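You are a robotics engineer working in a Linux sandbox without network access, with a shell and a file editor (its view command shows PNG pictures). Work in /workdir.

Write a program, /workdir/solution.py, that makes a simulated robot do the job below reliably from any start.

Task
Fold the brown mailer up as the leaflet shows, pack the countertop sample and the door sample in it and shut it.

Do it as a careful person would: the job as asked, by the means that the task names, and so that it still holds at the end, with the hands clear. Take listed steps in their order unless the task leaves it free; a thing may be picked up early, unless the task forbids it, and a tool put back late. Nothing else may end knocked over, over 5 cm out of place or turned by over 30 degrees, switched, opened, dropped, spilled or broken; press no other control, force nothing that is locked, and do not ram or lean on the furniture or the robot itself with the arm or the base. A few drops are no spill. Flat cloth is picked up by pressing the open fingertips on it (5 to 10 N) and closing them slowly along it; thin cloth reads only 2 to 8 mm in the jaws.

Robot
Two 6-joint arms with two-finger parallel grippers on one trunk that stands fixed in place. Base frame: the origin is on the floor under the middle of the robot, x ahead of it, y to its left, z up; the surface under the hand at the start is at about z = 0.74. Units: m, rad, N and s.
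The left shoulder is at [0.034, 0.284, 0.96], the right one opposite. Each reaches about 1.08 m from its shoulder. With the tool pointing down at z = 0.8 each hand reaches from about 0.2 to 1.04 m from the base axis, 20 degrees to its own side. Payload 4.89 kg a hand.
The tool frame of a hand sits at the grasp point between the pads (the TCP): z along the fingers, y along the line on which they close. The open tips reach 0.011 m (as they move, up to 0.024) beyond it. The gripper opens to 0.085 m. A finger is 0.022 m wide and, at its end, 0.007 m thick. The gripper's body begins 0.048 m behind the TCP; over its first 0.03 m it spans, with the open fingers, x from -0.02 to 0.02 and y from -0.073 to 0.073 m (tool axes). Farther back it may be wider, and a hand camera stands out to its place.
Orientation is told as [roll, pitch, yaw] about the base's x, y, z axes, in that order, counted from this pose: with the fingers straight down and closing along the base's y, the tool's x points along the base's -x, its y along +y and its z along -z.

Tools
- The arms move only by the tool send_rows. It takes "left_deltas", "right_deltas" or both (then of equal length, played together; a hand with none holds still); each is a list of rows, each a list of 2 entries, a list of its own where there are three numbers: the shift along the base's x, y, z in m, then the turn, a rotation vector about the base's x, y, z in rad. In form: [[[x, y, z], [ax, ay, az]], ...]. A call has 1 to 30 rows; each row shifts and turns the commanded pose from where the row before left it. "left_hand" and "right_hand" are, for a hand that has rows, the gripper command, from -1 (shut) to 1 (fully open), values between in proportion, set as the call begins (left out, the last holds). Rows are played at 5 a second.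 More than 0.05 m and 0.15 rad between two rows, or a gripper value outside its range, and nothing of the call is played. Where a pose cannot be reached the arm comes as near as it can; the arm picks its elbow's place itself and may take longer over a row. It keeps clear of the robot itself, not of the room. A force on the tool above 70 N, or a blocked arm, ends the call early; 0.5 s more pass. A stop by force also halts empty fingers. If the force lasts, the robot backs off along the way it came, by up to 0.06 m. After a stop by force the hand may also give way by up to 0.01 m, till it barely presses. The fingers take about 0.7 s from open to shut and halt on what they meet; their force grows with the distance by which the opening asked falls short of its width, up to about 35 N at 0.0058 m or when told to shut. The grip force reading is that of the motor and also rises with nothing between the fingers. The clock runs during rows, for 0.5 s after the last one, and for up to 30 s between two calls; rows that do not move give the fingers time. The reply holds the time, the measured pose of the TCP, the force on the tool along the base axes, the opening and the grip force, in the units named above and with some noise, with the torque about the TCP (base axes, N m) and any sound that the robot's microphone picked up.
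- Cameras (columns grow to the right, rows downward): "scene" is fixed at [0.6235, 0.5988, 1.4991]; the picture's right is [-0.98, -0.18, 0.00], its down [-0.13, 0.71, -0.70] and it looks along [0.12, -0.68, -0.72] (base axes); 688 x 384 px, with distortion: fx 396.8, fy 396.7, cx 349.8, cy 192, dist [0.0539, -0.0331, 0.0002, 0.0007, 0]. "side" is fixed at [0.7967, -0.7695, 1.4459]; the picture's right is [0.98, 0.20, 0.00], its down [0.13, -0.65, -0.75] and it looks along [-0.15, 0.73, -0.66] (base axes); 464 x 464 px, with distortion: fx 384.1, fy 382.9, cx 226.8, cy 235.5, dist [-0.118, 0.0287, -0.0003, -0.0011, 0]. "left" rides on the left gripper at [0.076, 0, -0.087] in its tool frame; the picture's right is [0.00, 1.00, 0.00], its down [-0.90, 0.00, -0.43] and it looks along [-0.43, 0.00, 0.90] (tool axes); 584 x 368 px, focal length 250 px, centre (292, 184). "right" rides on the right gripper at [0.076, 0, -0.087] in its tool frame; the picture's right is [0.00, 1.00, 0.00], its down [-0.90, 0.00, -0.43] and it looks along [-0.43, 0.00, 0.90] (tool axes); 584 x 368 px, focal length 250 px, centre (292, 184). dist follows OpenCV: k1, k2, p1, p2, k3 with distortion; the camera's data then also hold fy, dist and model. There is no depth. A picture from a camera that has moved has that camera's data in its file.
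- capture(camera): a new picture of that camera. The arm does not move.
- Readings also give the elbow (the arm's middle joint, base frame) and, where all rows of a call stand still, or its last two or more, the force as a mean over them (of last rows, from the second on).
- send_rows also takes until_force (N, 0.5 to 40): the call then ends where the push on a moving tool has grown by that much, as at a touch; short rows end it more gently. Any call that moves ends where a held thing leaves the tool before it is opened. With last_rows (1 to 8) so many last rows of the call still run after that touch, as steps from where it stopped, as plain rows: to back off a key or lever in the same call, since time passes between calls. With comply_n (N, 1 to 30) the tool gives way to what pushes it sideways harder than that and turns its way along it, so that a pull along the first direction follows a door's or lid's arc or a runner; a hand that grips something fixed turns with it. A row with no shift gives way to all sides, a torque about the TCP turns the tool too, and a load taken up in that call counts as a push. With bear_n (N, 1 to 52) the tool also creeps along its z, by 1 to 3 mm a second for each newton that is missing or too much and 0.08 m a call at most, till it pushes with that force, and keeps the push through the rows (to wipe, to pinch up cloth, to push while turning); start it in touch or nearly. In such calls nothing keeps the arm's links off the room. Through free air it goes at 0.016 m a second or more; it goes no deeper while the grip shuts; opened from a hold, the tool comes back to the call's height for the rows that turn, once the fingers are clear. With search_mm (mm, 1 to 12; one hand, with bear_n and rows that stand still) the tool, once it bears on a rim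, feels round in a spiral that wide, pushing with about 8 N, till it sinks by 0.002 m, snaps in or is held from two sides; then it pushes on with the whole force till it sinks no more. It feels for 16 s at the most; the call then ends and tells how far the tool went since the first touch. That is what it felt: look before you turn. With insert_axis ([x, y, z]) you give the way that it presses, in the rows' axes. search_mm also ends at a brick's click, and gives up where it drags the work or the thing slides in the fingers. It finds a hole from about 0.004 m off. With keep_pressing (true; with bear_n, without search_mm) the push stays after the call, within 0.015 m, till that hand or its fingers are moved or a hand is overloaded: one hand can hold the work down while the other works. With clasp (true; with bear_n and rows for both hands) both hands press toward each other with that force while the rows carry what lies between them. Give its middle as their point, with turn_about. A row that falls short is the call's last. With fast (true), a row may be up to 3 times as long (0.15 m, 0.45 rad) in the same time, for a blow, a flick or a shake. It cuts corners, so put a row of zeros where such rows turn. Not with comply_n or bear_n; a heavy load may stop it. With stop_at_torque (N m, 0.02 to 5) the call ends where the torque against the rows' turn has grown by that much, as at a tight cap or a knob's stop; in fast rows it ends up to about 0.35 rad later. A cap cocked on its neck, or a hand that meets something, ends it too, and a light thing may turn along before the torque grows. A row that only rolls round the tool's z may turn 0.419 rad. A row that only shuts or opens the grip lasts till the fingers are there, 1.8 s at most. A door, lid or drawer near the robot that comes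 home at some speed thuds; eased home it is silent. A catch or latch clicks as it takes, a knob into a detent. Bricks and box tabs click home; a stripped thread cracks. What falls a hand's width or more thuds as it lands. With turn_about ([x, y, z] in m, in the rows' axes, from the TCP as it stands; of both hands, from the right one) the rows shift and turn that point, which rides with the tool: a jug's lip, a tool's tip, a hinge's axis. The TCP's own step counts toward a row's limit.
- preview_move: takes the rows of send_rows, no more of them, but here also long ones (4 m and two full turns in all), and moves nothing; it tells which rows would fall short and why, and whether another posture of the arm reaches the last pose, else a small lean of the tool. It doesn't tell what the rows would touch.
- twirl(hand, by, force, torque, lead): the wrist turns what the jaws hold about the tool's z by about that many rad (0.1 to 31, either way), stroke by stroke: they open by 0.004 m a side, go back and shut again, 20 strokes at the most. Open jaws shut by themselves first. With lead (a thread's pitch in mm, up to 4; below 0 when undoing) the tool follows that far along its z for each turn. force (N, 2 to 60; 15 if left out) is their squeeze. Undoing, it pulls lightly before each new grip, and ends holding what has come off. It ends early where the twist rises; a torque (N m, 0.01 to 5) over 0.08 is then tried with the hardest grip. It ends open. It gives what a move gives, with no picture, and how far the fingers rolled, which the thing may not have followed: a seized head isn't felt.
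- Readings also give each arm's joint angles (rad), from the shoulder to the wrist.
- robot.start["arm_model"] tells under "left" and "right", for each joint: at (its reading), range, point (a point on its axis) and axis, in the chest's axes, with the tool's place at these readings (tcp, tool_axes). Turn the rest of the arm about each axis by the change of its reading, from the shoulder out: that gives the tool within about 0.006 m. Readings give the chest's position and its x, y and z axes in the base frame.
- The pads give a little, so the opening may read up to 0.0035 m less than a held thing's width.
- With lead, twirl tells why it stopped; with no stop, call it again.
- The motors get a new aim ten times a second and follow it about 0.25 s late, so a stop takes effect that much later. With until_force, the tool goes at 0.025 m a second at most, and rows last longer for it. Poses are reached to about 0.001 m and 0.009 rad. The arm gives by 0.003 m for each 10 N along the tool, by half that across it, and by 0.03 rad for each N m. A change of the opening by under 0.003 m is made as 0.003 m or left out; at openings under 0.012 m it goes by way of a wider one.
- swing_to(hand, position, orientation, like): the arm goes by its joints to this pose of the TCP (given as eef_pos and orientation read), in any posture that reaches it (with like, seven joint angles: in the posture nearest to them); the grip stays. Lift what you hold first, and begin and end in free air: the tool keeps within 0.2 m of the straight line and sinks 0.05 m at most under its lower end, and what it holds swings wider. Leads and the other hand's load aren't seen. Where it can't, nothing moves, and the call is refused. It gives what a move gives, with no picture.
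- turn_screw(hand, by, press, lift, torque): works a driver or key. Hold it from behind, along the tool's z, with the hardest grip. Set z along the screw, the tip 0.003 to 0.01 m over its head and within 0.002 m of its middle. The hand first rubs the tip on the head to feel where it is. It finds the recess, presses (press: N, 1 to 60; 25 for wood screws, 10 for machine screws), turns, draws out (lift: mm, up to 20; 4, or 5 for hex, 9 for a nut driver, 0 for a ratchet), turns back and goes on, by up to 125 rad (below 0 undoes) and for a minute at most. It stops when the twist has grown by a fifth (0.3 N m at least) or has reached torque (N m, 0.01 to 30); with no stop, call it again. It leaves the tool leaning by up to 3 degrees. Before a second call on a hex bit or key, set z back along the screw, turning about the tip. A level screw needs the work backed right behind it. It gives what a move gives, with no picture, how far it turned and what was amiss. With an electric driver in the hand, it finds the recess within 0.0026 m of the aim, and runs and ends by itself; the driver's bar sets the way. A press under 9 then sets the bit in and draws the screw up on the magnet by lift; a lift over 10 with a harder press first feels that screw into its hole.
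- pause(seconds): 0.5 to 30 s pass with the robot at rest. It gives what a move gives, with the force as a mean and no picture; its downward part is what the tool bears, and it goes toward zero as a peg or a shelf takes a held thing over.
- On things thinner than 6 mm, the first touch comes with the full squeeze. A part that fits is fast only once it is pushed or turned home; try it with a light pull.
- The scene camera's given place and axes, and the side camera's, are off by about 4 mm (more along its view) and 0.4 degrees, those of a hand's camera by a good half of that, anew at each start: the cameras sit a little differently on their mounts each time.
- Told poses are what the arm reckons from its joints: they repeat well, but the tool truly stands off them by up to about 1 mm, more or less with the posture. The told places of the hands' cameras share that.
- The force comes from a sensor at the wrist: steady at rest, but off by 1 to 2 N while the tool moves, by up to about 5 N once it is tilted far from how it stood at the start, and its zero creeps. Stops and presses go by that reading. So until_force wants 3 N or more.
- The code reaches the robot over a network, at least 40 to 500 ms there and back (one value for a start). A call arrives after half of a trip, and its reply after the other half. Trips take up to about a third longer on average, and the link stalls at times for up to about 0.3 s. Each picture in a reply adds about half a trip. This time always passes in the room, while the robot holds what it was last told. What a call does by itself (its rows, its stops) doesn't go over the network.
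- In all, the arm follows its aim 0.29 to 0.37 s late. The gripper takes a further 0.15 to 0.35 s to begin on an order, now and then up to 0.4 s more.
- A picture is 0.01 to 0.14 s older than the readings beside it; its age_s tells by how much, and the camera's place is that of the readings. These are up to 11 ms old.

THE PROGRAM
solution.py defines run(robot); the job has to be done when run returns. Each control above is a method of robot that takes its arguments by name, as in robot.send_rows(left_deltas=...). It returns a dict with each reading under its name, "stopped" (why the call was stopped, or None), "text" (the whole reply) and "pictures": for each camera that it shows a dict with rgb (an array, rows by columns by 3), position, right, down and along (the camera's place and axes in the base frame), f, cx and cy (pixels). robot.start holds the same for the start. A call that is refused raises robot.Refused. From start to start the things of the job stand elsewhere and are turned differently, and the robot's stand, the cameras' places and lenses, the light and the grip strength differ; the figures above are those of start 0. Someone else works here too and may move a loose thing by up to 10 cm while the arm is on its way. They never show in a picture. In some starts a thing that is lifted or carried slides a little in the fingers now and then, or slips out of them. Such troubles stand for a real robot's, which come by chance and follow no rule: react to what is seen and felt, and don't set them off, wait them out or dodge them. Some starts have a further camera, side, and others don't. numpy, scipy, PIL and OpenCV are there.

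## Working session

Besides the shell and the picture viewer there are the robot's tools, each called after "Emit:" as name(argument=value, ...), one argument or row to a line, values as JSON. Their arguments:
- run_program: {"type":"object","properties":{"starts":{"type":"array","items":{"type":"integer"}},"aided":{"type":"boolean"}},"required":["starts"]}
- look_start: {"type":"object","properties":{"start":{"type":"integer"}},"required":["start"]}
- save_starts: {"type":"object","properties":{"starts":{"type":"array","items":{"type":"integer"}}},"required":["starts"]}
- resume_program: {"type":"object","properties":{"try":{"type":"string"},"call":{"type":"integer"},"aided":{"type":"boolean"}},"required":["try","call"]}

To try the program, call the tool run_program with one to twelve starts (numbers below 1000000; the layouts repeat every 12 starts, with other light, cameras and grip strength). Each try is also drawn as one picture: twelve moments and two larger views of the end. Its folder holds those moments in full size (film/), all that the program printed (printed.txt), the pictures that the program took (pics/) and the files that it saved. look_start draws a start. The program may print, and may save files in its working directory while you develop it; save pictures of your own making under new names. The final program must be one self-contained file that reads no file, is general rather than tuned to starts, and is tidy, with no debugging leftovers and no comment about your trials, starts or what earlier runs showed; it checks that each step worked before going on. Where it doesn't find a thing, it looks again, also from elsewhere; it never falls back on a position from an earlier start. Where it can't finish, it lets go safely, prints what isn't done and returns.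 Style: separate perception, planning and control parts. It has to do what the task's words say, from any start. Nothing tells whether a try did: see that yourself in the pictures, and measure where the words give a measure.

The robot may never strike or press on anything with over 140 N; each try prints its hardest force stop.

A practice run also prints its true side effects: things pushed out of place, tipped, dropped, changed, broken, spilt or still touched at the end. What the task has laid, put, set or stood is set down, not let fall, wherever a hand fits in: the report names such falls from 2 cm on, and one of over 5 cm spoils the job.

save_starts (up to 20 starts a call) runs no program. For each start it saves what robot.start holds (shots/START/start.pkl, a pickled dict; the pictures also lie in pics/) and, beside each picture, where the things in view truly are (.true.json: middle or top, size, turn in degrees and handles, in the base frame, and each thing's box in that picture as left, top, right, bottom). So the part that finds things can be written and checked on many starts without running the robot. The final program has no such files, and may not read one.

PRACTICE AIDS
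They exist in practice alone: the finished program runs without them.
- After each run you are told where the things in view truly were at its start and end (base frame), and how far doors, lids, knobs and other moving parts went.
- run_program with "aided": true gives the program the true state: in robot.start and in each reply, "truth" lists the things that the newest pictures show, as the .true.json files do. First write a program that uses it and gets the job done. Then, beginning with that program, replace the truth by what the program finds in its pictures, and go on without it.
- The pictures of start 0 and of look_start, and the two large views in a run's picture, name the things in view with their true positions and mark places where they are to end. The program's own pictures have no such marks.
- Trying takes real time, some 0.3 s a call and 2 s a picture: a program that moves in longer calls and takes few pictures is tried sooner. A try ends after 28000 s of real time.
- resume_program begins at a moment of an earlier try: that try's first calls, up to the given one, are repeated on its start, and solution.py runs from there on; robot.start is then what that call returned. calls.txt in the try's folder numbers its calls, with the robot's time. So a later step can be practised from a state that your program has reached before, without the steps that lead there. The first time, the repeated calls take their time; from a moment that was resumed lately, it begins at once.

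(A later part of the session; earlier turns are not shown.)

```bash
cd /workdir; sed -n 1,290p src/2_see.py
```

```text
# ======================================================================================
# Perception
# ======================================================================================

# The table: a frame on its front edge, its free cells, each cell's distance to a standing
# thing, and how much higher than that frame each hand feels the top.
Table = namedtuple("Table", "frame free room touch")
Fit = namedtuple("Fit", "values support")
CELL = 4.0


class View:
    """One picture, its camera and the colour cues drawn from it."""

    def __init__(self, picture, mount, tool=None, opening=FULL_OPENING):
        self.rgb = np.asarray(picture["rgb"], np.float32)
        self.told = Pose(vec(*picture["position"]) * 1000,
                         np.array([picture["right"], picture["down"], picture["along"]]).T)
        self.focal = vec(picture["f"], picture.get("fy", picture["f"]))
        self.centre = vec(picture["cx"], picture["cy"]) - 0.5
        self.radial = picture.get("dist", (0, 0))[:2]
        self.mount = mount
        red, green, blue = np.log(cv2.GaussianBlur(self.rgb, (0, 0), 1.0) + 6).transpose(2, 0, 1)
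        self.chroma = np.dstack([red - green, green - blue])
        self.brightness = (red + green + blue) / 3
        self.usable = np.ones(self.rgb.shape[:2], np.float32)
        if tool is not None:
            for part in gripper_parts(opening):
                hull = cv2.convexHull(self.project(part @ tool.R.T + tool.p).astype(np.int32))
                cv2.fillConvexPoly(self.usable, hull, 0)
            self.usable = cv2.erode(self.usable, np.ones((15, 15), np.uint8))

    def camera(self):
        """The told camera pose, corrected by how the camera sits on its mount."""
        tilt = Rotation.from_rotvec(self.mount[3:], degrees=True).as_matrix()
        return Pose(self.told.p + self.told.R @ self.mount[:3], self.told.R @ tilt)

    def project(self, points):
        place, axes = self.camera()
        seen = (points - place) @ axes
        flat = seen[..., :2] / np.maximum(seen[..., 2:], 1)
        r2 = np.minimum((flat ** 2).sum(-1, keepdims=True), 2)
        return flat * (1 + self.radial[0] * r2 + self.radial[1] * r2 ** 2) * self.focal + self.centre

    @staticmethod
    def read(image, pixels):
        """Image values at a two-dimensional array of pixel places; zero outside."""
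        return cv2.remap(image, np.clip(pixels, -9, 9999).astype(np.float32), None, cv2.INTER_LINEAR)

    def masked(self, polygons, inside):
        """The same view, but only what shows inside, or else outside, of polygons in the room."""
        covered, part = np.zeros_like(self.usable), copy.copy(self)
        for polygon in polygons:
            cv2.fillConvexPoly(covered, self.project(polygon).astype(np.int32), 1)
        part.usable = self.usable * (covered if inside else 1 - cv2.dilate(covered, np.ones((5, 5))))
        return part

    def from_above(self, image, grid):
        """An image laid onto a grid of points, and where that is valid."""
        pixels = self.project(grid)
        return self.read(image, pixels), self.read(self.usable, pixels) > 0.99


def table_grid(frame, z=0.0, u=(-300, 700), v=(-900, 900), cell=CELL):
    us, vs = np.meshgrid(np.arange(*u, cell), np.arange(*v, cell), indexing="ij")
    return frame.world(np.dstack([us, vs, np.full_like(us, z)]))


def stamp(shape, polygons, origin, cell=CELL):
    """Mask of (u, v) polygons on a grid whose first cell lies at origin."""
    mask = np.zeros(shape, np.uint8)
    for polygon in polygons:
        corners = (np.asarray(polygon)[:, :2] - origin)[:, ::-1] / cell
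        cv2.fillPoly(mask, [np.round(corners * 16).astype(np.int32)], 1, shift=4)
    return mask > 0


def best_matches(evidence, polygons, turns, rim, cell, count):
    """Cells and turns at which polygons cover high evidence with low evidence round them."""
    half = int((max(np.linalg.norm(p, axis=1).max() for p in polygons) + rim) / cell) + 1
    scores = []
    for turn in turns:
        inside = stamp((2 * half + 1,) * 2, [p @ rz(turn)[:2, :2].T for p in polygons],
                       -half * cell, cell)
        ring = ~inside & (ndimage.distance_transform_edt(~inside) * cell <= rim)
        kernel = (inside / inside.sum() - ring / ring.sum()).astype(np.float32)
        scores.append(cv2.filter2D(evidence.astype(np.float32), -1, kernel, borderType=cv2.BORDER_CONSTANT))
    top, turn = np.max(scores, 0), np.argmax(scores, 0)
    peaks = np.argwhere(top == ndimage.maximum_filter(top, 21))
    peaks = sorted(map(tuple, peaks), key=lambda peak: -top[peak])[:count]
    return [(peak, turns[turn[peak]]) for peak in peaks]


class Plates:
    """Flat convex plates of one thickness, with points along their rims."""

    def __init__(self, outlines, thickness, spacing):
        self.thickness, self.sides = thickness, []
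        owners, points, outward = [], [], []
        for k, outline in enumerate(outlines):
            runs = np.roll(outline, -1, 0) - outline
            normals = unit(runs[:, ::-1] * (1, -1))
            normals *= np.sign(((outline - outline.mean(0)) * normals).sum(1, keepdims=True))
            self.sides.append((normals, (outline * normals).sum(1)))
            for corner, run, normal in zip(outline, runs, normals):
                count = int(np.linalg.norm(run) / spacing)
                for share in np.arange(1, count) / max(count, 1):
                    owners.append(k)
                    points.append([*(corner + run * share), thickness / 2])
                    outward.append([*normal, 0])
        self.owners, self.points, self.outward = map(np.array, (owners, points, outward))

    def placed(self, placements):
        """Rim points, their outward directions and their plates' normals in the room."""
        R = np.array([R for R, _ in placements])[self.owners]
        t = np.array([t for _, t in placements])[self.owners]
        return (np.einsum("nij,nj->ni", R, self.points) + t,
                np.einsum("nij,nj->ni", R, self.outward), R[:, :, 2])

    def distances(self, placements, eye, rays):
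        """How far each ray from the eye runs till it meets each plate; inf for a miss."""
        lengths = np.full((len(placements), len(rays)), np.inf)
        for k, ((R, t), (normals, offsets)) in enumerate(zip(placements, self.sides)):
            start, along = (eye - t) @ R, rays @ R
            length = (self.thickness / 2 - start[2]) / (along[:, 2] + 1e-9)
            met = start[:2] + along[:, :2] * length[:, None]
            hit = (length > 0) & (met @ normals.T <= offsets + 0.7).all(1)
            lengths[k, hit] = length[hit]
        return lengths

    def gaps(self, placements, points):
        """Rough distance from each point to the nearest plate."""
        gaps = []
        for (R, t), (normals, offsets) in zip(placements, self.sides):
            flat = (points - t) @ R
            beyond = (flat[:, :2] @ normals.T - offsets).max(1)
            above = np.abs(flat[:, 2] - self.thickness / 2) - self.thickness / 2
            gaps.append(np.hypot(np.maximum(beyond, 0), np.maximum(above, 0)))
        return np.min(gaps, 0)


MAILER_PLATES = Plates([panel.outline for panel in PANELS.values()], CARD, 6)
SAMPLE_OUTLINE = np.array([(-1, -1), (1, -1), (1, 1), (-1, 1)]) * SAMPLE[:2] / 2
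# The countertop sample is grey all over; of the door sample only the top face is.
SAMPLE_PLATES = {"countertop sample": Plates([SAMPLE_OUTLINE], SAMPLE[2], 3),
                 "door sample": Plates([SAMPLE_OUTLINE], 1.0, 3)}
LABEL_U = 12
Looks = namedtuple("Looks", "above_top above_ground even_top even_ground")
Rims = namedtuple("Rims", "index face pixels normals outer")


def visible_rims(view, plates, placements):
    """The rim points that the view should show, and which of them border the background."""
    points, outward, normals = plates.placed(placements)
    eye = view.camera().p
    rays, ranges = unit(points - eye), np.linalg.norm(points - eye, axis=1)
    away = unit(np.cross(rays, np.cross(outward, normals)))
    away *= np.sign((away * outward).sum(1, keepdims=True) + 1e-9)
    face = np.sign((away * normals).sum(1)) * plates.thickness / 2
    edge = points + normals * face[:, None]
    own = np.arange(len(placements))[:, None] == plates.owners
    before = np.where(own, np.inf, plates.distances(placements, eye, unit(edge - away * 2 - eye)))
    beside = np.where(own, np.inf, plates.distances(placements, eye, unit(edge + away * 4 - eye)))
    behind, neighbour = beside.min(0), beside.argmin(0)
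    slant = np.abs((np.array([R[:, 2] for R, _ in placements])[neighbour] * normals).sum(1))
    seamless = (slant > cos(35)) & (behind < ranges + 25)
    shown = (before.min(0) > ranges - 6) & (behind > ranges - 6) & ~seamless
    pixels = view.project(edge)
    tangents = unit(view.project(edge + np.cross(outward, normals)) - pixels + 1e-9)
    across = tangents[:, ::-1] * (1, -1)
    across *= np.sign((across * (view.project(edge + away) - pixels)).sum(1, keepdims=True))
    index = np.flatnonzero(shown & (view.read(view.usable, pixels[None])[0] > 0.99))
    return Rims(index, face[index], pixels[index], across[index], np.isinf(behind[index]))


def edge_strength(view, rims, offsets, hue):
    """How much of an edge lies at each offset along the rims' normals.

    Toward the background the colour must also change as hue says: it weighs the two chroma
    channels such that the thing's own side is the higher one.
    """
    lines = rims.pixels[:, None] + rims.normals[:, None] * offsets[:, None]
    tangents = rims.normals[:, None, ::-1] * (1, -1)

    def step(image, gap):
        ahead, behind = (np.mean([view.read(image, lines + rims.normals[:, None] * way * gap + tangents * k)
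                                  for k in (-1.5, 0, 1.5)], 0) for way in (1, -1))
        return behind - ahead, (behind + ahead) / 2

    change, level = step(view.rgb, 0.8)
    contrast = np.linalg.norm(change, axis=2) / (np.linalg.norm(level, axis=2).mean(1, keepdims=True) + 20)
    tint = np.clip(step(view.chroma, 2.0)[0] @ hue / 0.15, 0, 1.5)
    strength = np.sqrt(contrast / 0.15) * np.where(rims.outer[:, None], tint, 0.8)
    return strength * (view.read(view.usable, lines) > 0.99)


def find_edges(view, rims, reach, hue):
    """For each rim point the offset of the likeliest edge within reach, and a weight for it."""
    offsets = np.arange(-reach, reach + 0.1, 0.5)
    strength = edge_strength(view, rims, offsets, hue)
    best = (strength * (1 - 0.35 * (offsets / reach) ** 2))[:, 1:-1].argmax(1) + 1
    before, peak, after = (strength[np.arange(len(best)), best + k] for k in (-1, 0, 1))
    shift = np.clip((after - before) / (2 * np.maximum(2 * peak - before - after, 1e-6)), -1, 1)
    return offsets[best] + 0.5 * shift, np.clip((peak - 0.3) / 0.5, 0, 1)


def fit_plates(views, plates, arrange, start, spread, hue, reaches):
    """Tune values till the plates placed by arrange(values) lie on the pictures' edges.

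    spread tells how far each value is expected to lie from start.  The support is, for each
    plate, the count of rim points with an edge on them and the count of those in view.
    """
    values = vec(*start)
    for reach in reaches:
        placements = arrange(values)
        rims = [(view, visible_rims(view, plates, placements)) for view in views]
        rims = [(view, rim) for view, rim in rims if len(rim.index)]
        if not rims:
            return Fit(values, np.zeros((len(placements), 2)))
        found, weights = np.hstack([find_edges(view, rim, reach, hue) for view, rim in rims])

        def misses(trial):
            points, _, normals = plates.placed(arrange(trial))
            return np.hstack([((view.project(points[rim.index] + normals[rim.index] * rim.face[:, None])
                                - rim.pixels) * rim.normals).sum(1) for view, rim in rims]) - found

        miss = misses(values)
        slopes = np.array([misses(values + nudge) - miss for nudge in np.diag(spread) / 100]).T * 100
        change = np.zeros(len(values))
        for scale in (reach / 2, reach / 3, reach / 4, reach / 4):
            trust = weights / (1 + ((miss + slopes @ change) / scale) ** 2) ** 2 / 6
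            change = -np.linalg.solve(slopes.T * trust @ slopes + np.eye(len(values)),
                                      slopes.T * trust @ miss + (values - start) / spread)
        values = values + change * spread
    on_edge = (weights > 0.3) & (np.abs(misses(values)) < 1.5)
    owners = np.hstack([plates.owners[rim.index] for _, rim in rims])
    return Fit(values, np.c_[np.bincount(owners, on_edge, len(placements)),
                             np.bincount(owners, minlength=len(placements))])


def share_supported(fit):
    return fit.support[:, 0].sum() / max(fit.support[:, 1].sum(), 40)


CARD_HUE, GREY_HUE = vec(-0.5, 1.0), vec(-0.7, -0.7)


def mean_from_above(views, images, grid):
    laid = [view.from_above(image, grid) for view, image in zip(views, images)]
    count = sum(valid for _, valid in laid)
    return sum(image * valid for image, valid in laid) / np.maximum(count, 1), count > 0


def spot_blank(views, table_z):
    """The flat blank, searched for over the whole table; None if it isn't in the pictures."""
    grid = table_grid(Frame((600, 0, table_z), 0), cell=6)
    cues = []
    for view in views:
        cue = (view.chroma @ CARD_HUE).astype(np.float32)
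        laid, valid = view.from_above(cue, grid)
        cues.append(np.clip(cue - np.median(laid[valid]), -0.1, 0.25))
    evidence, _ = mean_from_above(views, cues, grid)
    outlines = [panel.outline for panel in PANELS.values()]
    fits = [refine_mailer(views, Mailer(grid[cell], yaw), {}, 15)
            for cell, yaw in best_matches(evidence, outlines, range(-180, 180, 5), 24, 6, 6)]
    return max(fits, key=lambda found: found[1].support[:, 0].sum())


def refine_mailer(views, guess, loose, doubt=6.0):
    """Fit the mailer's place and the loose creases near a guess; gives the mailer and the fit."""
    def mailer(values):
        return Mailer((*values[:2], guess.origin[2]), values[2],
                      {**guess.folds, **dict(zip(loose, values[3:]))})

    fit = fit_plates(views, MAILER_PLATES, lambda values: list(mailer(values).placements().values()),
                     vec(*guess.origin[:2], guess.yaw, *[guess.folds[name] for name in loose]),
                     vec(doubt, doubt, doubt / 2, *[loose[name] for name in loose]),
                     CARD_HUE, (12, 8, 5, 3, 3))
    return mailer(fit.values), fit


def edge_score(views, mailer):
    """How well the mailer's rims lie on edges; rims that cover each other count only once."""
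    placements, score = list(mailer.placements().values()), 0
    for view in views:
        rims = visible_rims(view, MAILER_PLATES, placements)
        if len(rims.index):
            strength = edge_strength(view, rims, np.arange(-2, 2.1), CARD_HUE).max(1)
            crowd = np.maximum(0, 1 - cdist(rims.pixels, rims.pixels) / 5).sum(1)
            score += ((np.minimum(strength, 0.9) - 0.55) / crowd).sum()
```

```bash
cd /workdir; sed -n 291,530p src/2_see.py
```

```text
    return score


def likely_places(views, mailer, count=4):
    """Places within a hand's width at which the mailer's outline borders on card colour."""
    placements = list(mailer.placements().values())
    points = mailer.local(MAILER_PLATES.placed(placements)[0])
    shifts, turns = table_grid(mailer, 0, (-130, 131), (-130, 131), 10), np.arange(-36, 37, 6)
    scores = np.zeros((len(turns), *shifts.shape[:2]))
    for view in views:
        rims = visible_rims(view, MAILER_PLATES, placements)
        cue = cv2.GaussianBlur((view.chroma @ CARD_HUE).astype(np.float32), (0, 0), 3)
        for k, turn in enumerate(turns if rims.outer.any() else ()):
            moved = points[rims.index[rims.outer]] @ rz(mailer.yaw + turn).T + shifts.reshape(-1, 1, 3)
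            pixels, across = view.project(moved), rims.normals[rims.outer] * 6
            valid = view.read(view.usable, pixels - across) * view.read(view.usable, pixels + across)
            step = view.read(cue, pixels - across) - view.read(cue, pixels + across)
            scores[k] += (np.clip(step, -0.15, 0.15) * valid).sum(1).reshape(shifts.shape[:2])
    peaks = map(tuple, np.argwhere(scores == ndimage.maximum_filter(scores, 5)))
    return [Mailer(shifts[peak[1:]], mailer.yaw + turns[peak[0]], mailer.folds)
            for peak in sorted(peaks, key=lambda peak: -scores[peak])[:count]]


def read_mailer(views, before, expected):
    """The mailer after work on some creases, whether or not they went as expected."""
    loose = {name: 8 if name in expected else 2 for name, angle in before.folds.items()
             if name in expected or abs(angle) > 5}

    def best_of(guesses):
        return max((refine_mailer(views, guess, loose) for guess in guesses),
                   key=lambda found: edge_score(views, found[0]))

    guesses = [before.folded(expected), before]
    mailer, fit = best_of(guesses)
    if share_supported(fit) < 0.62:
        mailer, fit = best_of([mailer] + [place for guess in guesses for place in likely_places(views, guess)])
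    for name in (name for name in PANELS if name in expected):
        low, high = sorted((before.folds[name], expected[name]))
        undone = {other: before.folds[other] for other in panels_beyond(name)
                  if abs(before.folds[other] - mailer.folds[other]) > 30}
        rival = max((mailer.folded({**beyond, name: angle}) for angle in np.arange(low - 20, high + 30, 4)
                     for beyond in ([{}, undone] if undone else [{}])),
                    key=lambda trial: edge_score(views, trial))
        if max(abs(rival.folds[other] - mailer.folds[other]) for other in PANELS) > 6:
            mailer, fit = best_of([mailer, rival])
    return mailer, fit


def calibrate(views, mounts, blank):
    """Find how the hand cameras sit on their mounts from views of the flat blank."""
    def arrange(values):
        mounts["left"][:], mounts["right"][:] = values[3:9], values[9:]
        return list(Mailer((*values[:2], blank.origin[2]), values[2]).placements().values())

    fit = fit_plates(views, MAILER_PLATES, arrange, vec(*blank.origin[:2], blank.yaw, *[0] * 12),
                     vec(10, 10, 3, *[2.5, 2.5, 2.5, 0.3, 0.3, 0.3] * 2), CARD_HUE, (8, 5, 3, 3, 3))
    arrange(fit.values)
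    return Mailer((*fit.values[:2], blank.origin[2]), fit.values[2]), fit


def find_table_edge(views, blank):
    """A frame on the table's front edge, u pointing into the table."""
    best = (0, None)
    for yaw in np.arange(-12, 12.1, 0.5):
        frame = Frame((0, blank.origin[1], blank.origin[2]), yaw)
        grid = table_grid(frame, u=(300, blank.origin[0] + 40), v=(-450, 450), cell=2)[:, ::6]
        steps, counts = 0, 0
        for view in views:
            laid, valid = view.from_above(view.brightness, np.ascontiguousarray(grid))
            valid = valid[2:] & valid[:-2]
            steps = steps + (np.minimum(np.abs(laid[2:] - laid[:-2]), 0.3) * valid).sum(1)
            counts = counts + valid.sum(1)
        line = ndimage.gaussian_filter1d(steps / np.maximum(counts, 40), 0.7)
        if line.max() > best[0]:
            best = (line.max(), Frame(frame.world((302 + 2 * line.argmax(), 0, 0)), yaw))
    return best[1] if best[0] > 0.08 else None


def footprint(frame, polygons, margin=0):
    """Cells of the frame's table grid within a margin of polygons in the room."""
    grid = table_grid(frame)
    covered = stamp(grid.shape[:2], [frame.local(polygon) for polygon in polygons],
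                    frame.local(grid[0, 0])[:2])
    return ndimage.distance_transform_edt(~covered) * CELL <= margin


def outlines_of(mailer):
    return [np.c_[panel.outline, np.zeros(len(panel.outline))] @ R.T + t
            for panel, (R, t) in zip(PANELS.values(), mailer.placements().values())]


def outline_of(sample):
    return sample.world(np.c_[SAMPLE_OUTLINE, np.zeros(4)])


def table_colours(views, frame, blank):
    """The chroma of the bare table in each view, taken from round the blank."""
    grid = table_grid(frame)
    ring = (footprint(frame, outlines_of(blank), 60) & ~footprint(frame, outlines_of(blank), 12)
            & (frame.local(grid)[..., 0] > 10))
    laid = [view.from_above(view.chroma, grid) for view in views]
    overall = np.median(np.vstack([chroma[valid & ring] for chroma, valid in laid]), 0)
    return [np.median(chroma[valid & ring], 0) if (valid & ring).sum() > 200 else overall
            for chroma, valid in laid]


def bare_table(views, frame, blank):
    """Cells that at least one view shows as plain, table-coloured surface."""
    grid = table_grid(frame)
    bare = np.zeros(grid.shape[:2], bool)
    for view, colour in zip(views, table_colours(views, frame, blank)):
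        smooth = cv2.GaussianBlur(view.brightness, (0, 0), 1)
        busy = np.hypot(*np.gradient(smooth)) > 0.05
        odd = np.linalg.norm(cv2.GaussianBlur(view.chroma, (0, 0), 1) - colour, axis=2) > 0.12
        laid, valid = view.from_above((busy | odd).astype(np.float32), grid)
        bare |= ndimage.binary_opening(valid & (laid < 0.5), np.ones((5, 5)))
    return bare & (frame.local(grid)[..., 0] > 0)


def map_table(views, frame, blank, samples, touch):
    """The table with the blank and the samples thought away."""
    loose = footprint(frame, outlines_of(blank), 12)
    for sample in samples:
        loose |= footprint(frame, [outline_of(sample)], 10)
    on_table = frame.local(table_grid(frame))[..., 0] > 12
    taken = ndimage.binary_opening(on_table & ~loose & ~bare_table(views, frame, blank), np.ones((3, 3)))
    return Table(frame, on_table & ~taken, ndimage.distance_transform_edt(~taken) * CELL, touch)


def refine_sample(views, name, guess, reaches=(8, 5, 3, 3)):
    """Fit a sample that lies flat near a guess; gives its frame and the share of rim found."""
    plates = SAMPLE_PLATES[name]
    lift = guess.origin[2] + SAMPLE[2] - plates.thickness
    fit = fit_plates(views, plates, lambda values: [(rz(values[2]), vec(*values[:2], lift))],
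                     vec(*guess.origin[:2], guess.yaw), vec(8, 8, 8), GREY_HUE, reaches)
    return Frame((*fit.values[:2], guess.origin[2]), fit.values[2]), share_supported(fit)


def sample_looks(views, sample):
    """What tells a sample: a white label on an evenly coloured top, with plain ground round it.

    Gives how much brighter the label is than the rest of the top and than the ground, and
    the shares of the top and of the ground that are of one colour.
    """
    def evenness(colours):
        return (np.linalg.norm(colours - np.median(colours, 0), axis=1) < 0.11).mean()

    grid = table_grid(sample, SAMPLE[2], (-74, 75), (-48, 49), 2)
    u, v = sample.local(grid)[..., 0], np.abs(sample.local(grid)[..., 1])
    top, ground = (np.abs(u) < 47) & (v < 23), (np.abs(u) > 61) | (v > 35)
    cues = []
    for view in views:
        (light, valid), (colour, _) = (view.from_above(image, grid) for image in (view.brightness, view.chroma))
        if valid[top].mean() > 0.6 and valid[ground].mean() > 0.2:
            either_way = []
            for along in (np.abs(u - LABEL_U), np.abs(u + LABEL_U)):
                white = np.percentile(light[valid & (along < 27) & (v < 11)], 60)
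                rest = valid & top & ((along > 33) | (v > 17))
                either_way.append((white - np.median(light[rest]), white - np.median(light[valid & ground]),
                                   evenness(colour[rest]), evenness(colour[valid & ground])))
            cues.append(max(either_way))
    return Looks(*np.median(cues or [(0, 0, 0, 0)], 0))


def sight_samples(views, frame, u, v, count):
    """Fits of either sample at the grey oblongs in a part of a frame's plane, the best first."""
    grid = table_grid(frame, SAMPLE[2], u, v)
    cues = []
    for view in views:
        cue = (view.chroma @ GREY_HUE).astype(np.float32)
        laid, valid = view.from_above(cue, grid)
        cues.append(np.clip(cue - np.median(laid[valid] if valid.any() else 0), 0, 0.2))
    evidence, _ = mean_from_above(views, cues, grid)
    sightings = []
    for cell, turn in best_matches(evidence, [SAMPLE_OUTLINE], range(-90, 90, 10), 16, CELL, count):
        for name in SAMPLE_PLATES:
            sample, share = refine_sample(views, name, Frame(grid[cell] - UP * SAMPLE[2], frame.yaw + turn))
            looks = sample_looks(views, sample)
            if share > 0.5 and looks.above_ground > 0.3:
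                sightings.append((share + looks.even_ground, name, sample, looks))
    return [sighting[1:] for sighting in sorted(sightings, key=lambda sighting: -sighting[0])]


def samples_on_table(views, edge, box, free=None):
    """The samples on the table, by name; where its free cells are known, only on those."""
    standing = [outline for outline in outlines_of(box) if outline[:, 2].max() > box.origin[2] + SAMPLE[2]]
    views, found = [view.masked(standing, False) for view in views], {}
    for name, sample, looks in sight_samples(views, edge, (0, 480), (-800, 800), 14):
        cells = footprint(edge, [outline_of(sample)])
        if (name == ("door sample" if looks.above_top > 0.38 else "countertop sample")
                and looks.even_top > 0.8 and looks.even_ground > 0.64
                and (free is None or (cells & free).sum() > 0.7 * cells.sum())):
            found.setdefault(name, sample)
    return found


def samples_inside(views, box):
    """The samples that lie flat on the box's floor; in its shade they are not told apart."""
    rim = box.world([(u * (HALF_U - 2), v * (HALF_V - 10), WALL) for u, v in ((-1, -1), (1, -1), (1, 1), (-1, 1))])
    floor, found = Frame(box.world((0, 0, CARD)), box.yaw), []
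    for _, sample, looks in sight_samples([view.masked([rim], True) for view in views], floor,
                                          (-100, 100), (-130, 130), 6):
        u, v, _ = np.abs(box.local(sample.origin))
        if (u < HALF_U - 20 and v < HALF_V - 25 and looks.even_top > 0.5
                and all(apart(sample, other) > 42 for other in found)):
            found.append(sample)
    return found


def gripped_offset(view, name, sample):
    """How far along its length a gripped sample, still lying, is off its supposed place."""
    plates = SAMPLE_PLATES[name]
    fit = max((fit_plates([view], plates,
                          lambda values: [(sample.axes, sample.world((values[0], 0, SAMPLE[2] - plates.thickness)))],
                          vec(shift), vec(10), GREY_HUE, (12, 8, 5, 4)) for shift in (0, -14, 14, -28, 28)),
              key=lambda fit: fit.support[0, 0] * (1 - abs(fit.values[0]) / 400))
    return fit.values[0]


def top_patterns(view, tool, poses):
    """The fine pattern where a held sample's top would be at each pose in the tool's frame."""
    detail = cv2.GaussianBlur(view.brightness, (0, 0), 3) - cv2.GaussianBlur(view.brightness, (0, 0), 9)
    top = block(np.arange(-44, 45, 2), np.arange(-20, 21, 2), (SAMPLE[2],))
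    patterns = view.read(detail, view.project(np.array([top @ R.T + p for p, R in poses]) @ tool.R.T + tool.p))
    return unit(patterns - patterns.mean(1, keepdims=True) + 1e-6)


def slip_of(view, tool, held, pattern):
    """How a held sample has slid, sunk and tipped since its top showed this pattern."""
    slips = block(np.arange(-24, 25, 2), np.arange(-12, 3, 3), np.arange(-24, 25, 4))
    likeness = top_patterns(view, tool, [slipped(held, slip) for slip in slips]) @ pattern
    # Glare may wipe the pattern out, so only a clearly better match counts as a slip.
    clear = likeness.max() > max(0.6, likeness[~slips.any(1)][0] + 0.25)
    return slips[likeness.argmax()] if clear else np.zeros(3)


def slipped(held, slip):
    return Pose(held.p + held.R @ vec(slip[0], 0, slip[1]), held.R @ ry(slip[2]))
```

```bash
cd /workdir; for d in runs/04[01]*; do echo -n "$(basename $d): "; grep -E "seat_tabs: . \[.*F\[-?[0-9]+ -?[0-9]+ (1[5-9]|2[0-9])\]" $d/log.txt | sed -E 's/^[0-9]+ [0-9]+s seat_tabs: //; s/o0 \|//' | tr '\n' ';' | cut -c1-230; echo; done; cat src/3_plan.py
```

```text
040_start28: l [5 91 91] F[-6 -1 26]  Fw=88 Lwt=95 Liw=86;r [6 -91 91] F[-6 -1 25]  Bw=89 Rwt=94 Riw=86;

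040_start29: l [6 91 91] F[-4 -1 24]  Fw=88 Bw=88 Lwt=92 Liw=88 heard: click, click;r [6 -91 91] F[-3 -1 24]  Rwt=94 Riw=86 heard: click, click;

040_start31: l [5 91 91] F[-5 0 25]  Bw=88 Lwt=95 Liw=86 heard: click, click;r [6 -91 91] F[-3 0 25]  Fw=89 Rwt=94 Riw=86 heard: click, click;

040_start34: l [5 90 91] F[-5 -2 24]  Lwt=94 Liw=86;r [6 -91 91] F[-6 0 25]  Fw=89 Rwt=94 Riw=86 heard: click, click;

041_start48: l [5 91 91] F[-5 1 24]  Bw=88 Lwt=94 Liw=87;r [5 -91 92] F[-6 0 25]  Rwt=94 Riw=86 heard: click, click;

041_start49: l [5 92 91] F[-7 0 25]  Lwt=95 Liw=86;r [4 -91 91] F[-6 0 24]  Rwt=94 Riw=87;

041_start50: l [5 92 92] F[-6 0 26]  Fw=88 Lwt=90 Liw=90;r [5 -91 91] F[-4 -1 25]  Rwt=94 Riw=87;

041_start51: l [6 91 91] F[-6 -1 25]  Fw=88 Bw=88 Lwt=92 Liw=88 heard: click, click;r [6 -91 91] F[-4 0 24]  Rwt=94 Riw=86;

041_start54: l [5 91 91] F[-4 1 25]  Bw=88 Lwt=94 Liw=86 heard: click, click;r [5 -91 91] F[-6 0 25]  Rwt=94 Riw=86 heard: click, click;

041_start56: l [6 91 91] F[-5 2 24]  Bw=88 Lwt=94 Liw=87 heard: click, click;r [5 -90 91] F[-7 0 26]  Rwt=94 Riw=86;

041_start57: 
041_start59: l [6 92 94] F[-6 2 26] ;l [5 92 93] F[-5 2 23] ;l [5 92 93] F[-7 2 25] ;

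# ======================================================================================
# Planning
# ======================================================================================

def path_rows(starts, paths, step, turn):
    """Cut {hand: [poses]} into short rows; the hands reach their n-th poses together."""
    rows, here = [], dict(starts)
    for k in range(max(len(path) for path in paths.values())):
        goals = {hand: path[min(k, len(path) - 1)] for hand, path in paths.items()}
        legs = {hand: (goal.p - here[hand].p, turn_between(here[hand].R, goal.R))
                for hand, goal in goals.items()}
        count = max(max(np.linalg.norm(shift) / step, np.degrees(np.linalg.norm(spin)) / turn, 1)
                    for shift, spin in legs.values())
        count = int(np.ceil(count - 1e-6))
        for share in np.arange(1, count + 1) / count:
            rows.append({hand: Pose(here[hand].p + shift * share,
                                    Rotation.from_rotvec(spin * share).as_matrix() @ here[hand].R)
                         for hand, (shift, spin) in legs.items()})
        here = goals
    return rows


def view_pose(frame, hand, target=(30, 0, 40), distance=370, lean=30, pitch=10):
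    """Pose from which the hand's camera shows a target in the part clear of the fingers."""
    R = frame.axes @ rx(-SIDE[hand] * lean) @ ry(-pitch) @ DOWN
    sight = R @ vec(-sin(20), 0, cos(20))
    return Pose(frame.world(target) - sight * distance - R @ vec(76, 0, -87), R)


def search_poses(edge, box):
    """Poses of both hands from which to look over the table on either side of the mailer."""
    frame = Frame(edge.world((0, edge.local(box.origin)[1], 0)), edge.yaw)
    return [{hand: frame.tips_at((u, side * v, 290), ry(-pitch) @ DOWN) for hand, side in SIDE.items()}
            for u, v, pitch in ((60, 250, 8), (170, 230, 0), (-20, 330, 15), (120, 150, 10))]


class ArmModel:
    """Kinematics of one arm, to tell beforehand what it reaches and what room it takes."""

    def __init__(self, start, hand):
        model = start["arm_model"][hand]
        chest, axes = vec(*start["chest position"]) * 1000, np.array(start["chest axes"]).T
        self.moving = [k for k, axis in enumerate(model["axis"]) if np.any(axis)]
        self.rest = np.degrees(model["at"])[self.moving]
        self.limits = np.degrees(model["range"])[self.moving].T + vec(8, -8)[:, None]
        self.points = np.array(model["point"])[self.moving] * 1000 @ axes.T + chest
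        self.axes = unit(np.array(model["axis"])[self.moving] @ axes.T)
        self.tool = Pose(axes @ model["tcp"] * 1000 + chest, axes @ np.array(model["tool_axes"]).T)

    def forward(self, joints):
        R, t, points, axes = np.eye(3), np.zeros(3), [], []
        for point, axis, angle in zip(self.points, self.axes, joints - self.rest):
            points.append(R @ point + t)
            axes.append(R @ axis)
            turn = rot(axis, angle)
            R, t = R @ turn, t + R @ (point - turn @ point)
        return Pose(R @ self.tool.p + t, R @ self.tool.R), np.array(points), np.array(axes)

    def solve(self, pose, joints):
        """Joint angles near the given ones for a pose; None if there are none."""
        for _ in range(12):
            tool, points, axes = self.forward(joints)
            error = np.r_[(pose.p - tool.p) / 500, turn_between(tool.R, pose.R)]
            if np.linalg.norm(error) < 2e-3:
                return joints
            slopes = np.c_[np.cross(axes, tool.p - points) / 500, axes]
            change = np.degrees(np.linalg.solve(slopes @ slopes.T + 1e-4 * np.eye(6), slopes @ error))
            joints = np.clip(joints + change * min(1, 25 / np.abs(change).max()), *self.limits)
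        return None

    def spheres(self, joints):
        """Centres and radii of spheres that enclose the arm from the elbow to the fingers."""
        tool, points, _ = self.forward(joints)
        wrist, palm = backed_off(tool, 242).p, backed_off(tool, 65).p
        chain = [(points[2], points[3], 58), (points[3], points[4], 48), (points[4], wrist, 48),
                 (wrist, palm, 46), (palm - tool.R[:, 1] * 35, palm + tool.R[:, 1] * 35, 38),
                 (palm, tool.p, 25), (palm, tool.p + tool.R @ vec(82, 0, -100), 26)]
        return np.vstack([np.c_[np.linspace(a, b, 6), np.full(6, radius)] for a, b, radius in chain])


class Reach:
    """Tries tool paths on the models of both arms."""

    def __init__(self, start):
        self.arms = {hand: ArmModel(start, hand) for hand in HANDS}

    def poses_made(self, joints, paths):
        """How many of the paths' poses the arms get to while staying apart."""
        joints = {hand: joints[hand][arm.moving] for hand, arm in self.arms.items()}
        here = {hand: self.arms[hand].forward(joints[hand])[0] for hand in paths}
        count = max(len(path) for path in paths.values())
        for k in range(count):
            goals = {hand: [path[min(k, len(path) - 1)]] for hand, path in paths.items()}
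            for here in path_rows(here, goals, 90, 30):
                joints.update({hand: self.arms[hand].solve(pose, joints[hand]) for hand, pose in here.items()})
                if any(angles is None for angles in joints.values()):
                    return k
                if len(paths) == 2 and self.gap(joints) < 15:
                    return k
        return count

    def gap(self, joints):
        left, right = (self.arms[hand].spheres(joints[hand]) for hand in HANDS)
        return (np.linalg.norm(left[:, None, :3] - right[:, :3], axis=2) - left[:, 3:] - right[:, 3]).min()

    def allows(self, joints, paths):
        return self.poses_made(joints, paths) == max(len(path) for path in paths.values())


# ---- Where the work is done -----------------------------------------------------------

OVERHANG_U = 23
BLANK_MIDDLE = vec(61, 0, 0)


def free_span(table, blank):
    """How far the free strip along the table's edge goes to the right and to the left."""
    cells = table.frame.local(table_grid(table.frame))
    u, v = cells[..., 0], cells[..., 1]
    taken = ndimage.binary_opening(~table.free & (u > 15) & (u < 380), np.ones((4, 4)))
    middle = table.frame.local(blank.origin)[1]
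    return (v[taken & (v < middle)].max(initial=middle - 800),
            v[taken & (v > middle)].min(initial=middle + 800))


def work_place(table, blank):
    """The blank's place for folding: lid away from the robot, front over the table's edge.

    The overhang lets a finger get under the front wall and under the side flaps.
    """
    right, left = free_span(table, blank)
    low, high = right + 360, left - 400
    ahead = table.frame.local((table.frame.origin[0], 30, 0))[1]
    v = np.clip(ahead, low, high) if low < high else (low + high) / 2
    return Mailer(table.frame.world((OVERHANG_U, v, 0)), table.frame.yaw)


def edge_u(table, box, v):
    """Where the table's edge crosses the mailer's line at v."""
    return -table.frame.local(box.world((0, v, 0)))[0] / cos(box.yaw - table.frame.yaw)


def blank_route(table, blank, goal):
    """Places from the blank's to the goal that keep it on the free part of the table."""
    right, left = free_span(table, goal)
    turn = wrap(goal.yaw - blank.yaw)
    first, last = (table.frame.local(place.world(BLANK_MIDDLE)) for place in (blank, goal))
    now = table.frame.local(blank.world(BLANK_CORNERS))
    low = min(right + 25, now[:, 1].min())
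    far, high = max(420, now[:, 0].max()), max(left - 25, now[:, 1].max())
    count = int(max(abs(turn) / 5, np.linalg.norm(last - first) / 25)) + 1
    route = []
    for share in np.arange(1, count + 1) / count:
        yaw = blank.yaw + turn * share
        corners = (BLANK_CORNERS - BLANK_MIDDLE) @ rz(yaw - table.frame.yaw).T
        middle = first + (last - first) * min(1, share * max(1, abs(turn) / 60))
        middle[0] = min(middle[0], far - corners[:, 0].max())
        if share < 1:
            middle[1] = np.clip(middle[1], low - corners[:, 1].min(), high - corners[:, 1].max())
        route.append(Mailer(table.frame.world(middle) - rz(yaw) @ BLANK_MIDDLE, yaw))
    return route


# Inner corners of the blank's outline: a fingertip's place in each, and the way out of it.
FRONT_NOOK, BACK_NOOK, WING_NOOK = ((-74.5, 160), (-6, 6)), ((74.5, 160), (6, 6)), ((136, 130), (2, 12))
CAGES = ((FRONT_NOOK, BACK_NOOK), (BACK_NOOK, FRONT_NOOK), (FRONT_NOOK, WING_NOOK),
         (WING_NOOK, FRONT_NOOK), (WING_NOOK, WING_NOOK))
Stroke = namedtuple("Stroke", "above down along away end")


def off_place(goal, box):
    """The mailer's offset from a goal: along u, along v and its turn."""
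    return vec(*goal.local(box.origin)[:2], wrap(box.yaw - goal.yaw))


def plan_slide(reach, joints, table, blank, goal):
    """The next stroke toward the goal.

    A cage has some play, so it stops a little short; the rest is a straight push from one side.
    """
    offset = off_place(goal, blank)
    if (np.abs(offset) < (45, 20, 7)).all():
        route = [Mailer(goal.world((0, offset[1], 0)), goal.yaw)]
        pairs = [(BACK_NOOK if offset[0] > 0 else FRONT_NOOK,) * 2]
    else:
        route, pairs = blank_route(table, blank, Mailer(goal.world((10, 0, 0)), goal.yaw)), CAGES
    return plan_stroke(reach, joints, table, blank, route, pairs)


def poses_clear_of_edge(table, path):
    """How many poses come before a fingertip that has left the table would run into its edge."""
    u = table.frame.local([pose.p for pose in path])[:, 0]
    farthest = np.minimum.accumulate(u)
    meets = (farthest < -4) & (u > -18) & (u > farthest + 2)
    return int(meets.argmax()) if meets.any() else len(path)


def plan_stroke(reach, joints, table, blank, route, pairs):
    """Two fingertips in nooks take the blank along; choose the pair that gets it farthest."""
    best, best_count = None, 0
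    for pair, flip in itertools.product(pairs, (1, -1)):
        nooks = {hand: np.array(nook) * (1, SIDE[hand] * flip) for hand, nook in zip(HANDS, pair)}
        across = blank.axes[:2, :2] @ (nooks["left"][0] - nooks["right"][0])
        if abs(wrap(heading(across) - 90)) > 75:
            continue
        R = rz(wrap(blank.yaw, 180) - blank.yaw) @ DOWN

        def tips(place, hand, out=0, lift=0):
            u, v = nooks[hand][0] + nooks[hand][1] * out
            return place.tips_at((u, v, table.touch[hand] - 1.5 + lift), R)

        paths = {hand: [tips(blank, hand, 1, 60)] + [tips(place, hand) for place in [blank] + route]
                 for hand in HANDS}
        count = min(reach.poses_made(joints, paths) - 2,
                    *[poses_clear_of_edge(table, path[1:]) - 1 for path in paths.values()])
        if count > best_count:
            end, best_count = route[count - 1], count
            best = Stroke({hand: paths[hand][:1] for hand in HANDS},
                          {hand: [tips(blank, hand, 1, 2)] for hand in HANDS},
                          {hand: paths[hand][1:count + 2] for hand in HANDS},
                          {hand: [tips(end, hand, 0.5), tips(end, hand, 0.5, 60)] for hand in HANDS}, end)
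        if best_count == len(route):
            break
    return best


# ---- Samples --------------------------------------------------------------------------

# A grasp: the hand, its pose, the sample's pose in the tool's frame and, once it is
# gripped, the pattern that the hand's camera sees on it.
Grasp = namedtuple("Grasp", "hand pose held pattern", defaults=[None])
GRASP_OPENING, HOVER = 63, 110
GRIPPER_POINTS = np.vstack([part.mean(0) + (part - part.mean(0)) * share
                            for part in gripper_parts(GRASP_OPENING) + [
                                block((-55, -20, 20, 60, 100), (-17, 17), (-122, -85)),
                                block((-30, 30), (-30, 30), (-100, -140, -180))]
                            for share in (1, 0.6)])


def keep_out(table, route):
    """Cells that the blank sweeps or that the hands need for folding it."""
    goal = route[-1]
    room = [goal.world([(-130, -v, 0), (u, -v, 0), (u, v, 0), (-130, v, 0)]) for u, v in ((320, 190), (70, 240))]
    return footprint(table.frame, [shape for place in route for shape in outlines_of(place)] + room, 8)


def samples_on(table, cells, samples):
    return [name for name, sample in samples.items()
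            if (footprint(table.frame, [outline_of(sample)]) & cells).any()]


def room_at(table, pose, box, others):
    """Least distance from the gripper at a pose to the mailer, other samples and other things."""
    points = GRIPPER_POINTS @ pose.R.T + pose.p
    gaps = [MAILER_PLATES.gaps(list(box.placements().values()), points[points[:, 2] > box.origin[2] + 12])]
    gaps += [SAMPLE_PLATES["countertop sample"].gaps([(other.axes, other.origin)], points) for other in others]
    cells = np.round((table.frame.local(points) - table.frame.local(table_grid(table.frame)[0, 0])) / CELL)
    apart = ndimage.map_coordinates(table.room, cells[:, :2].T, order=0, mode="nearest")
    return min(min(gap.min() for gap in gaps), apart.min() + 20)


def grasp_pose(sample, lean, tilt=0):
    """Fingers across the sample's middle, the wrist leaning toward the camera's side."""
    R = rx(tilt) @ ry(-lean) @ DOWN
    low = sample.tips_over(0, 0, 3.5, R, 50 if tilt else 0)
    return sample.shifted(low, 8 * sin(lean), 0, 0)


def plan_grasp(reach, joints, table, box, sample, others):
    """The reachable grasp with enough room that is the plainest; None if there is none."""
    options = []
    for half_turn, lean, tilt in itertools.product((0, 180), (13, 22, 30), (0, 7, -7)):
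        faced = Frame(sample.origin, wrap(sample.yaw + half_turn))
        if abs(faced.yaw) < 125:
            pose, square = grasp_pose(faced, lean, tilt), grasp_pose(faced, lean)
            held = Pose((faced.origin - square.p) @ square.R, square.R.T @ faced.axes)
            room = min(room_at(table, place, box, others) for place in (pose, raised(pose, 50)))
            cost = abs(faced.yaw) / 10 + lean / 3 + 2 * abs(tilt) + 4 * max(0, 10 - room)
            options.append((cost, room, pose, held))
    nearer = "left" if sample.origin[1] > box.origin[1] + 10 else "right"
    for hand in (nearer, OTHER[nearer]):
        for _, room, pose, held in sorted(options, key=lambda option: option[0]):
            if room > 1 and reach.allows(joints, {hand: [backed_off(pose, HOVER), pose, raised(pose, 80)]}):
                return Grasp(hand, pose, held)
    return None


def lying_place(held, tool):
    """The place of a level sample that a tool at this pose holds."""
    return Frame(tool.p + tool.R @ held.p, heading(tool.R @ held.R[:, 0]))


def carrying(held, place):
    """The tool's pose that puts a held sample at a place."""
    R = place.axes @ held.R.T
    return Pose(place.origin - R @ held.p, R)


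def parking_places(table, avoid, sample, others):
    """Free places for a sample, with room for the fingers, the nearest first."""
    blocked = (ndimage.binary_dilation(avoid, iterations=3) | (table.room < 25)
               | (table.frame.local(table_grid(table.frame))[..., 0] < 30))
    if others:
        blocked |= footprint(table.frame, [outline_of(other) for other in others], 30)
    grid, places = table_grid(table.frame), []
    for turn in (0, 90, -45, 45):
        shape = stamp((31, 31), [SAMPLE_OUTLINE @ rz(turn)[:2, :2].T], -15 * CELL)
        fits = cv2.dilate(blocked.astype(np.uint8), shape.astype(np.uint8)) == 0
        for spot, room in zip(grid[::5, ::5][fits[::5, ::5]], table.room[::5, ::5][fits[::5, ::5]]):
            cost = np.linalg.norm(spot - sample.origin) + 2 * max(0, 100 - room) + max(0, spot[0] - 780)
            places.append((cost + abs(turn) / 3, Frame(spot, table.frame.yaw + turn)))
    return [place for _, place in sorted(places, key=lambda option: option[0])]
```

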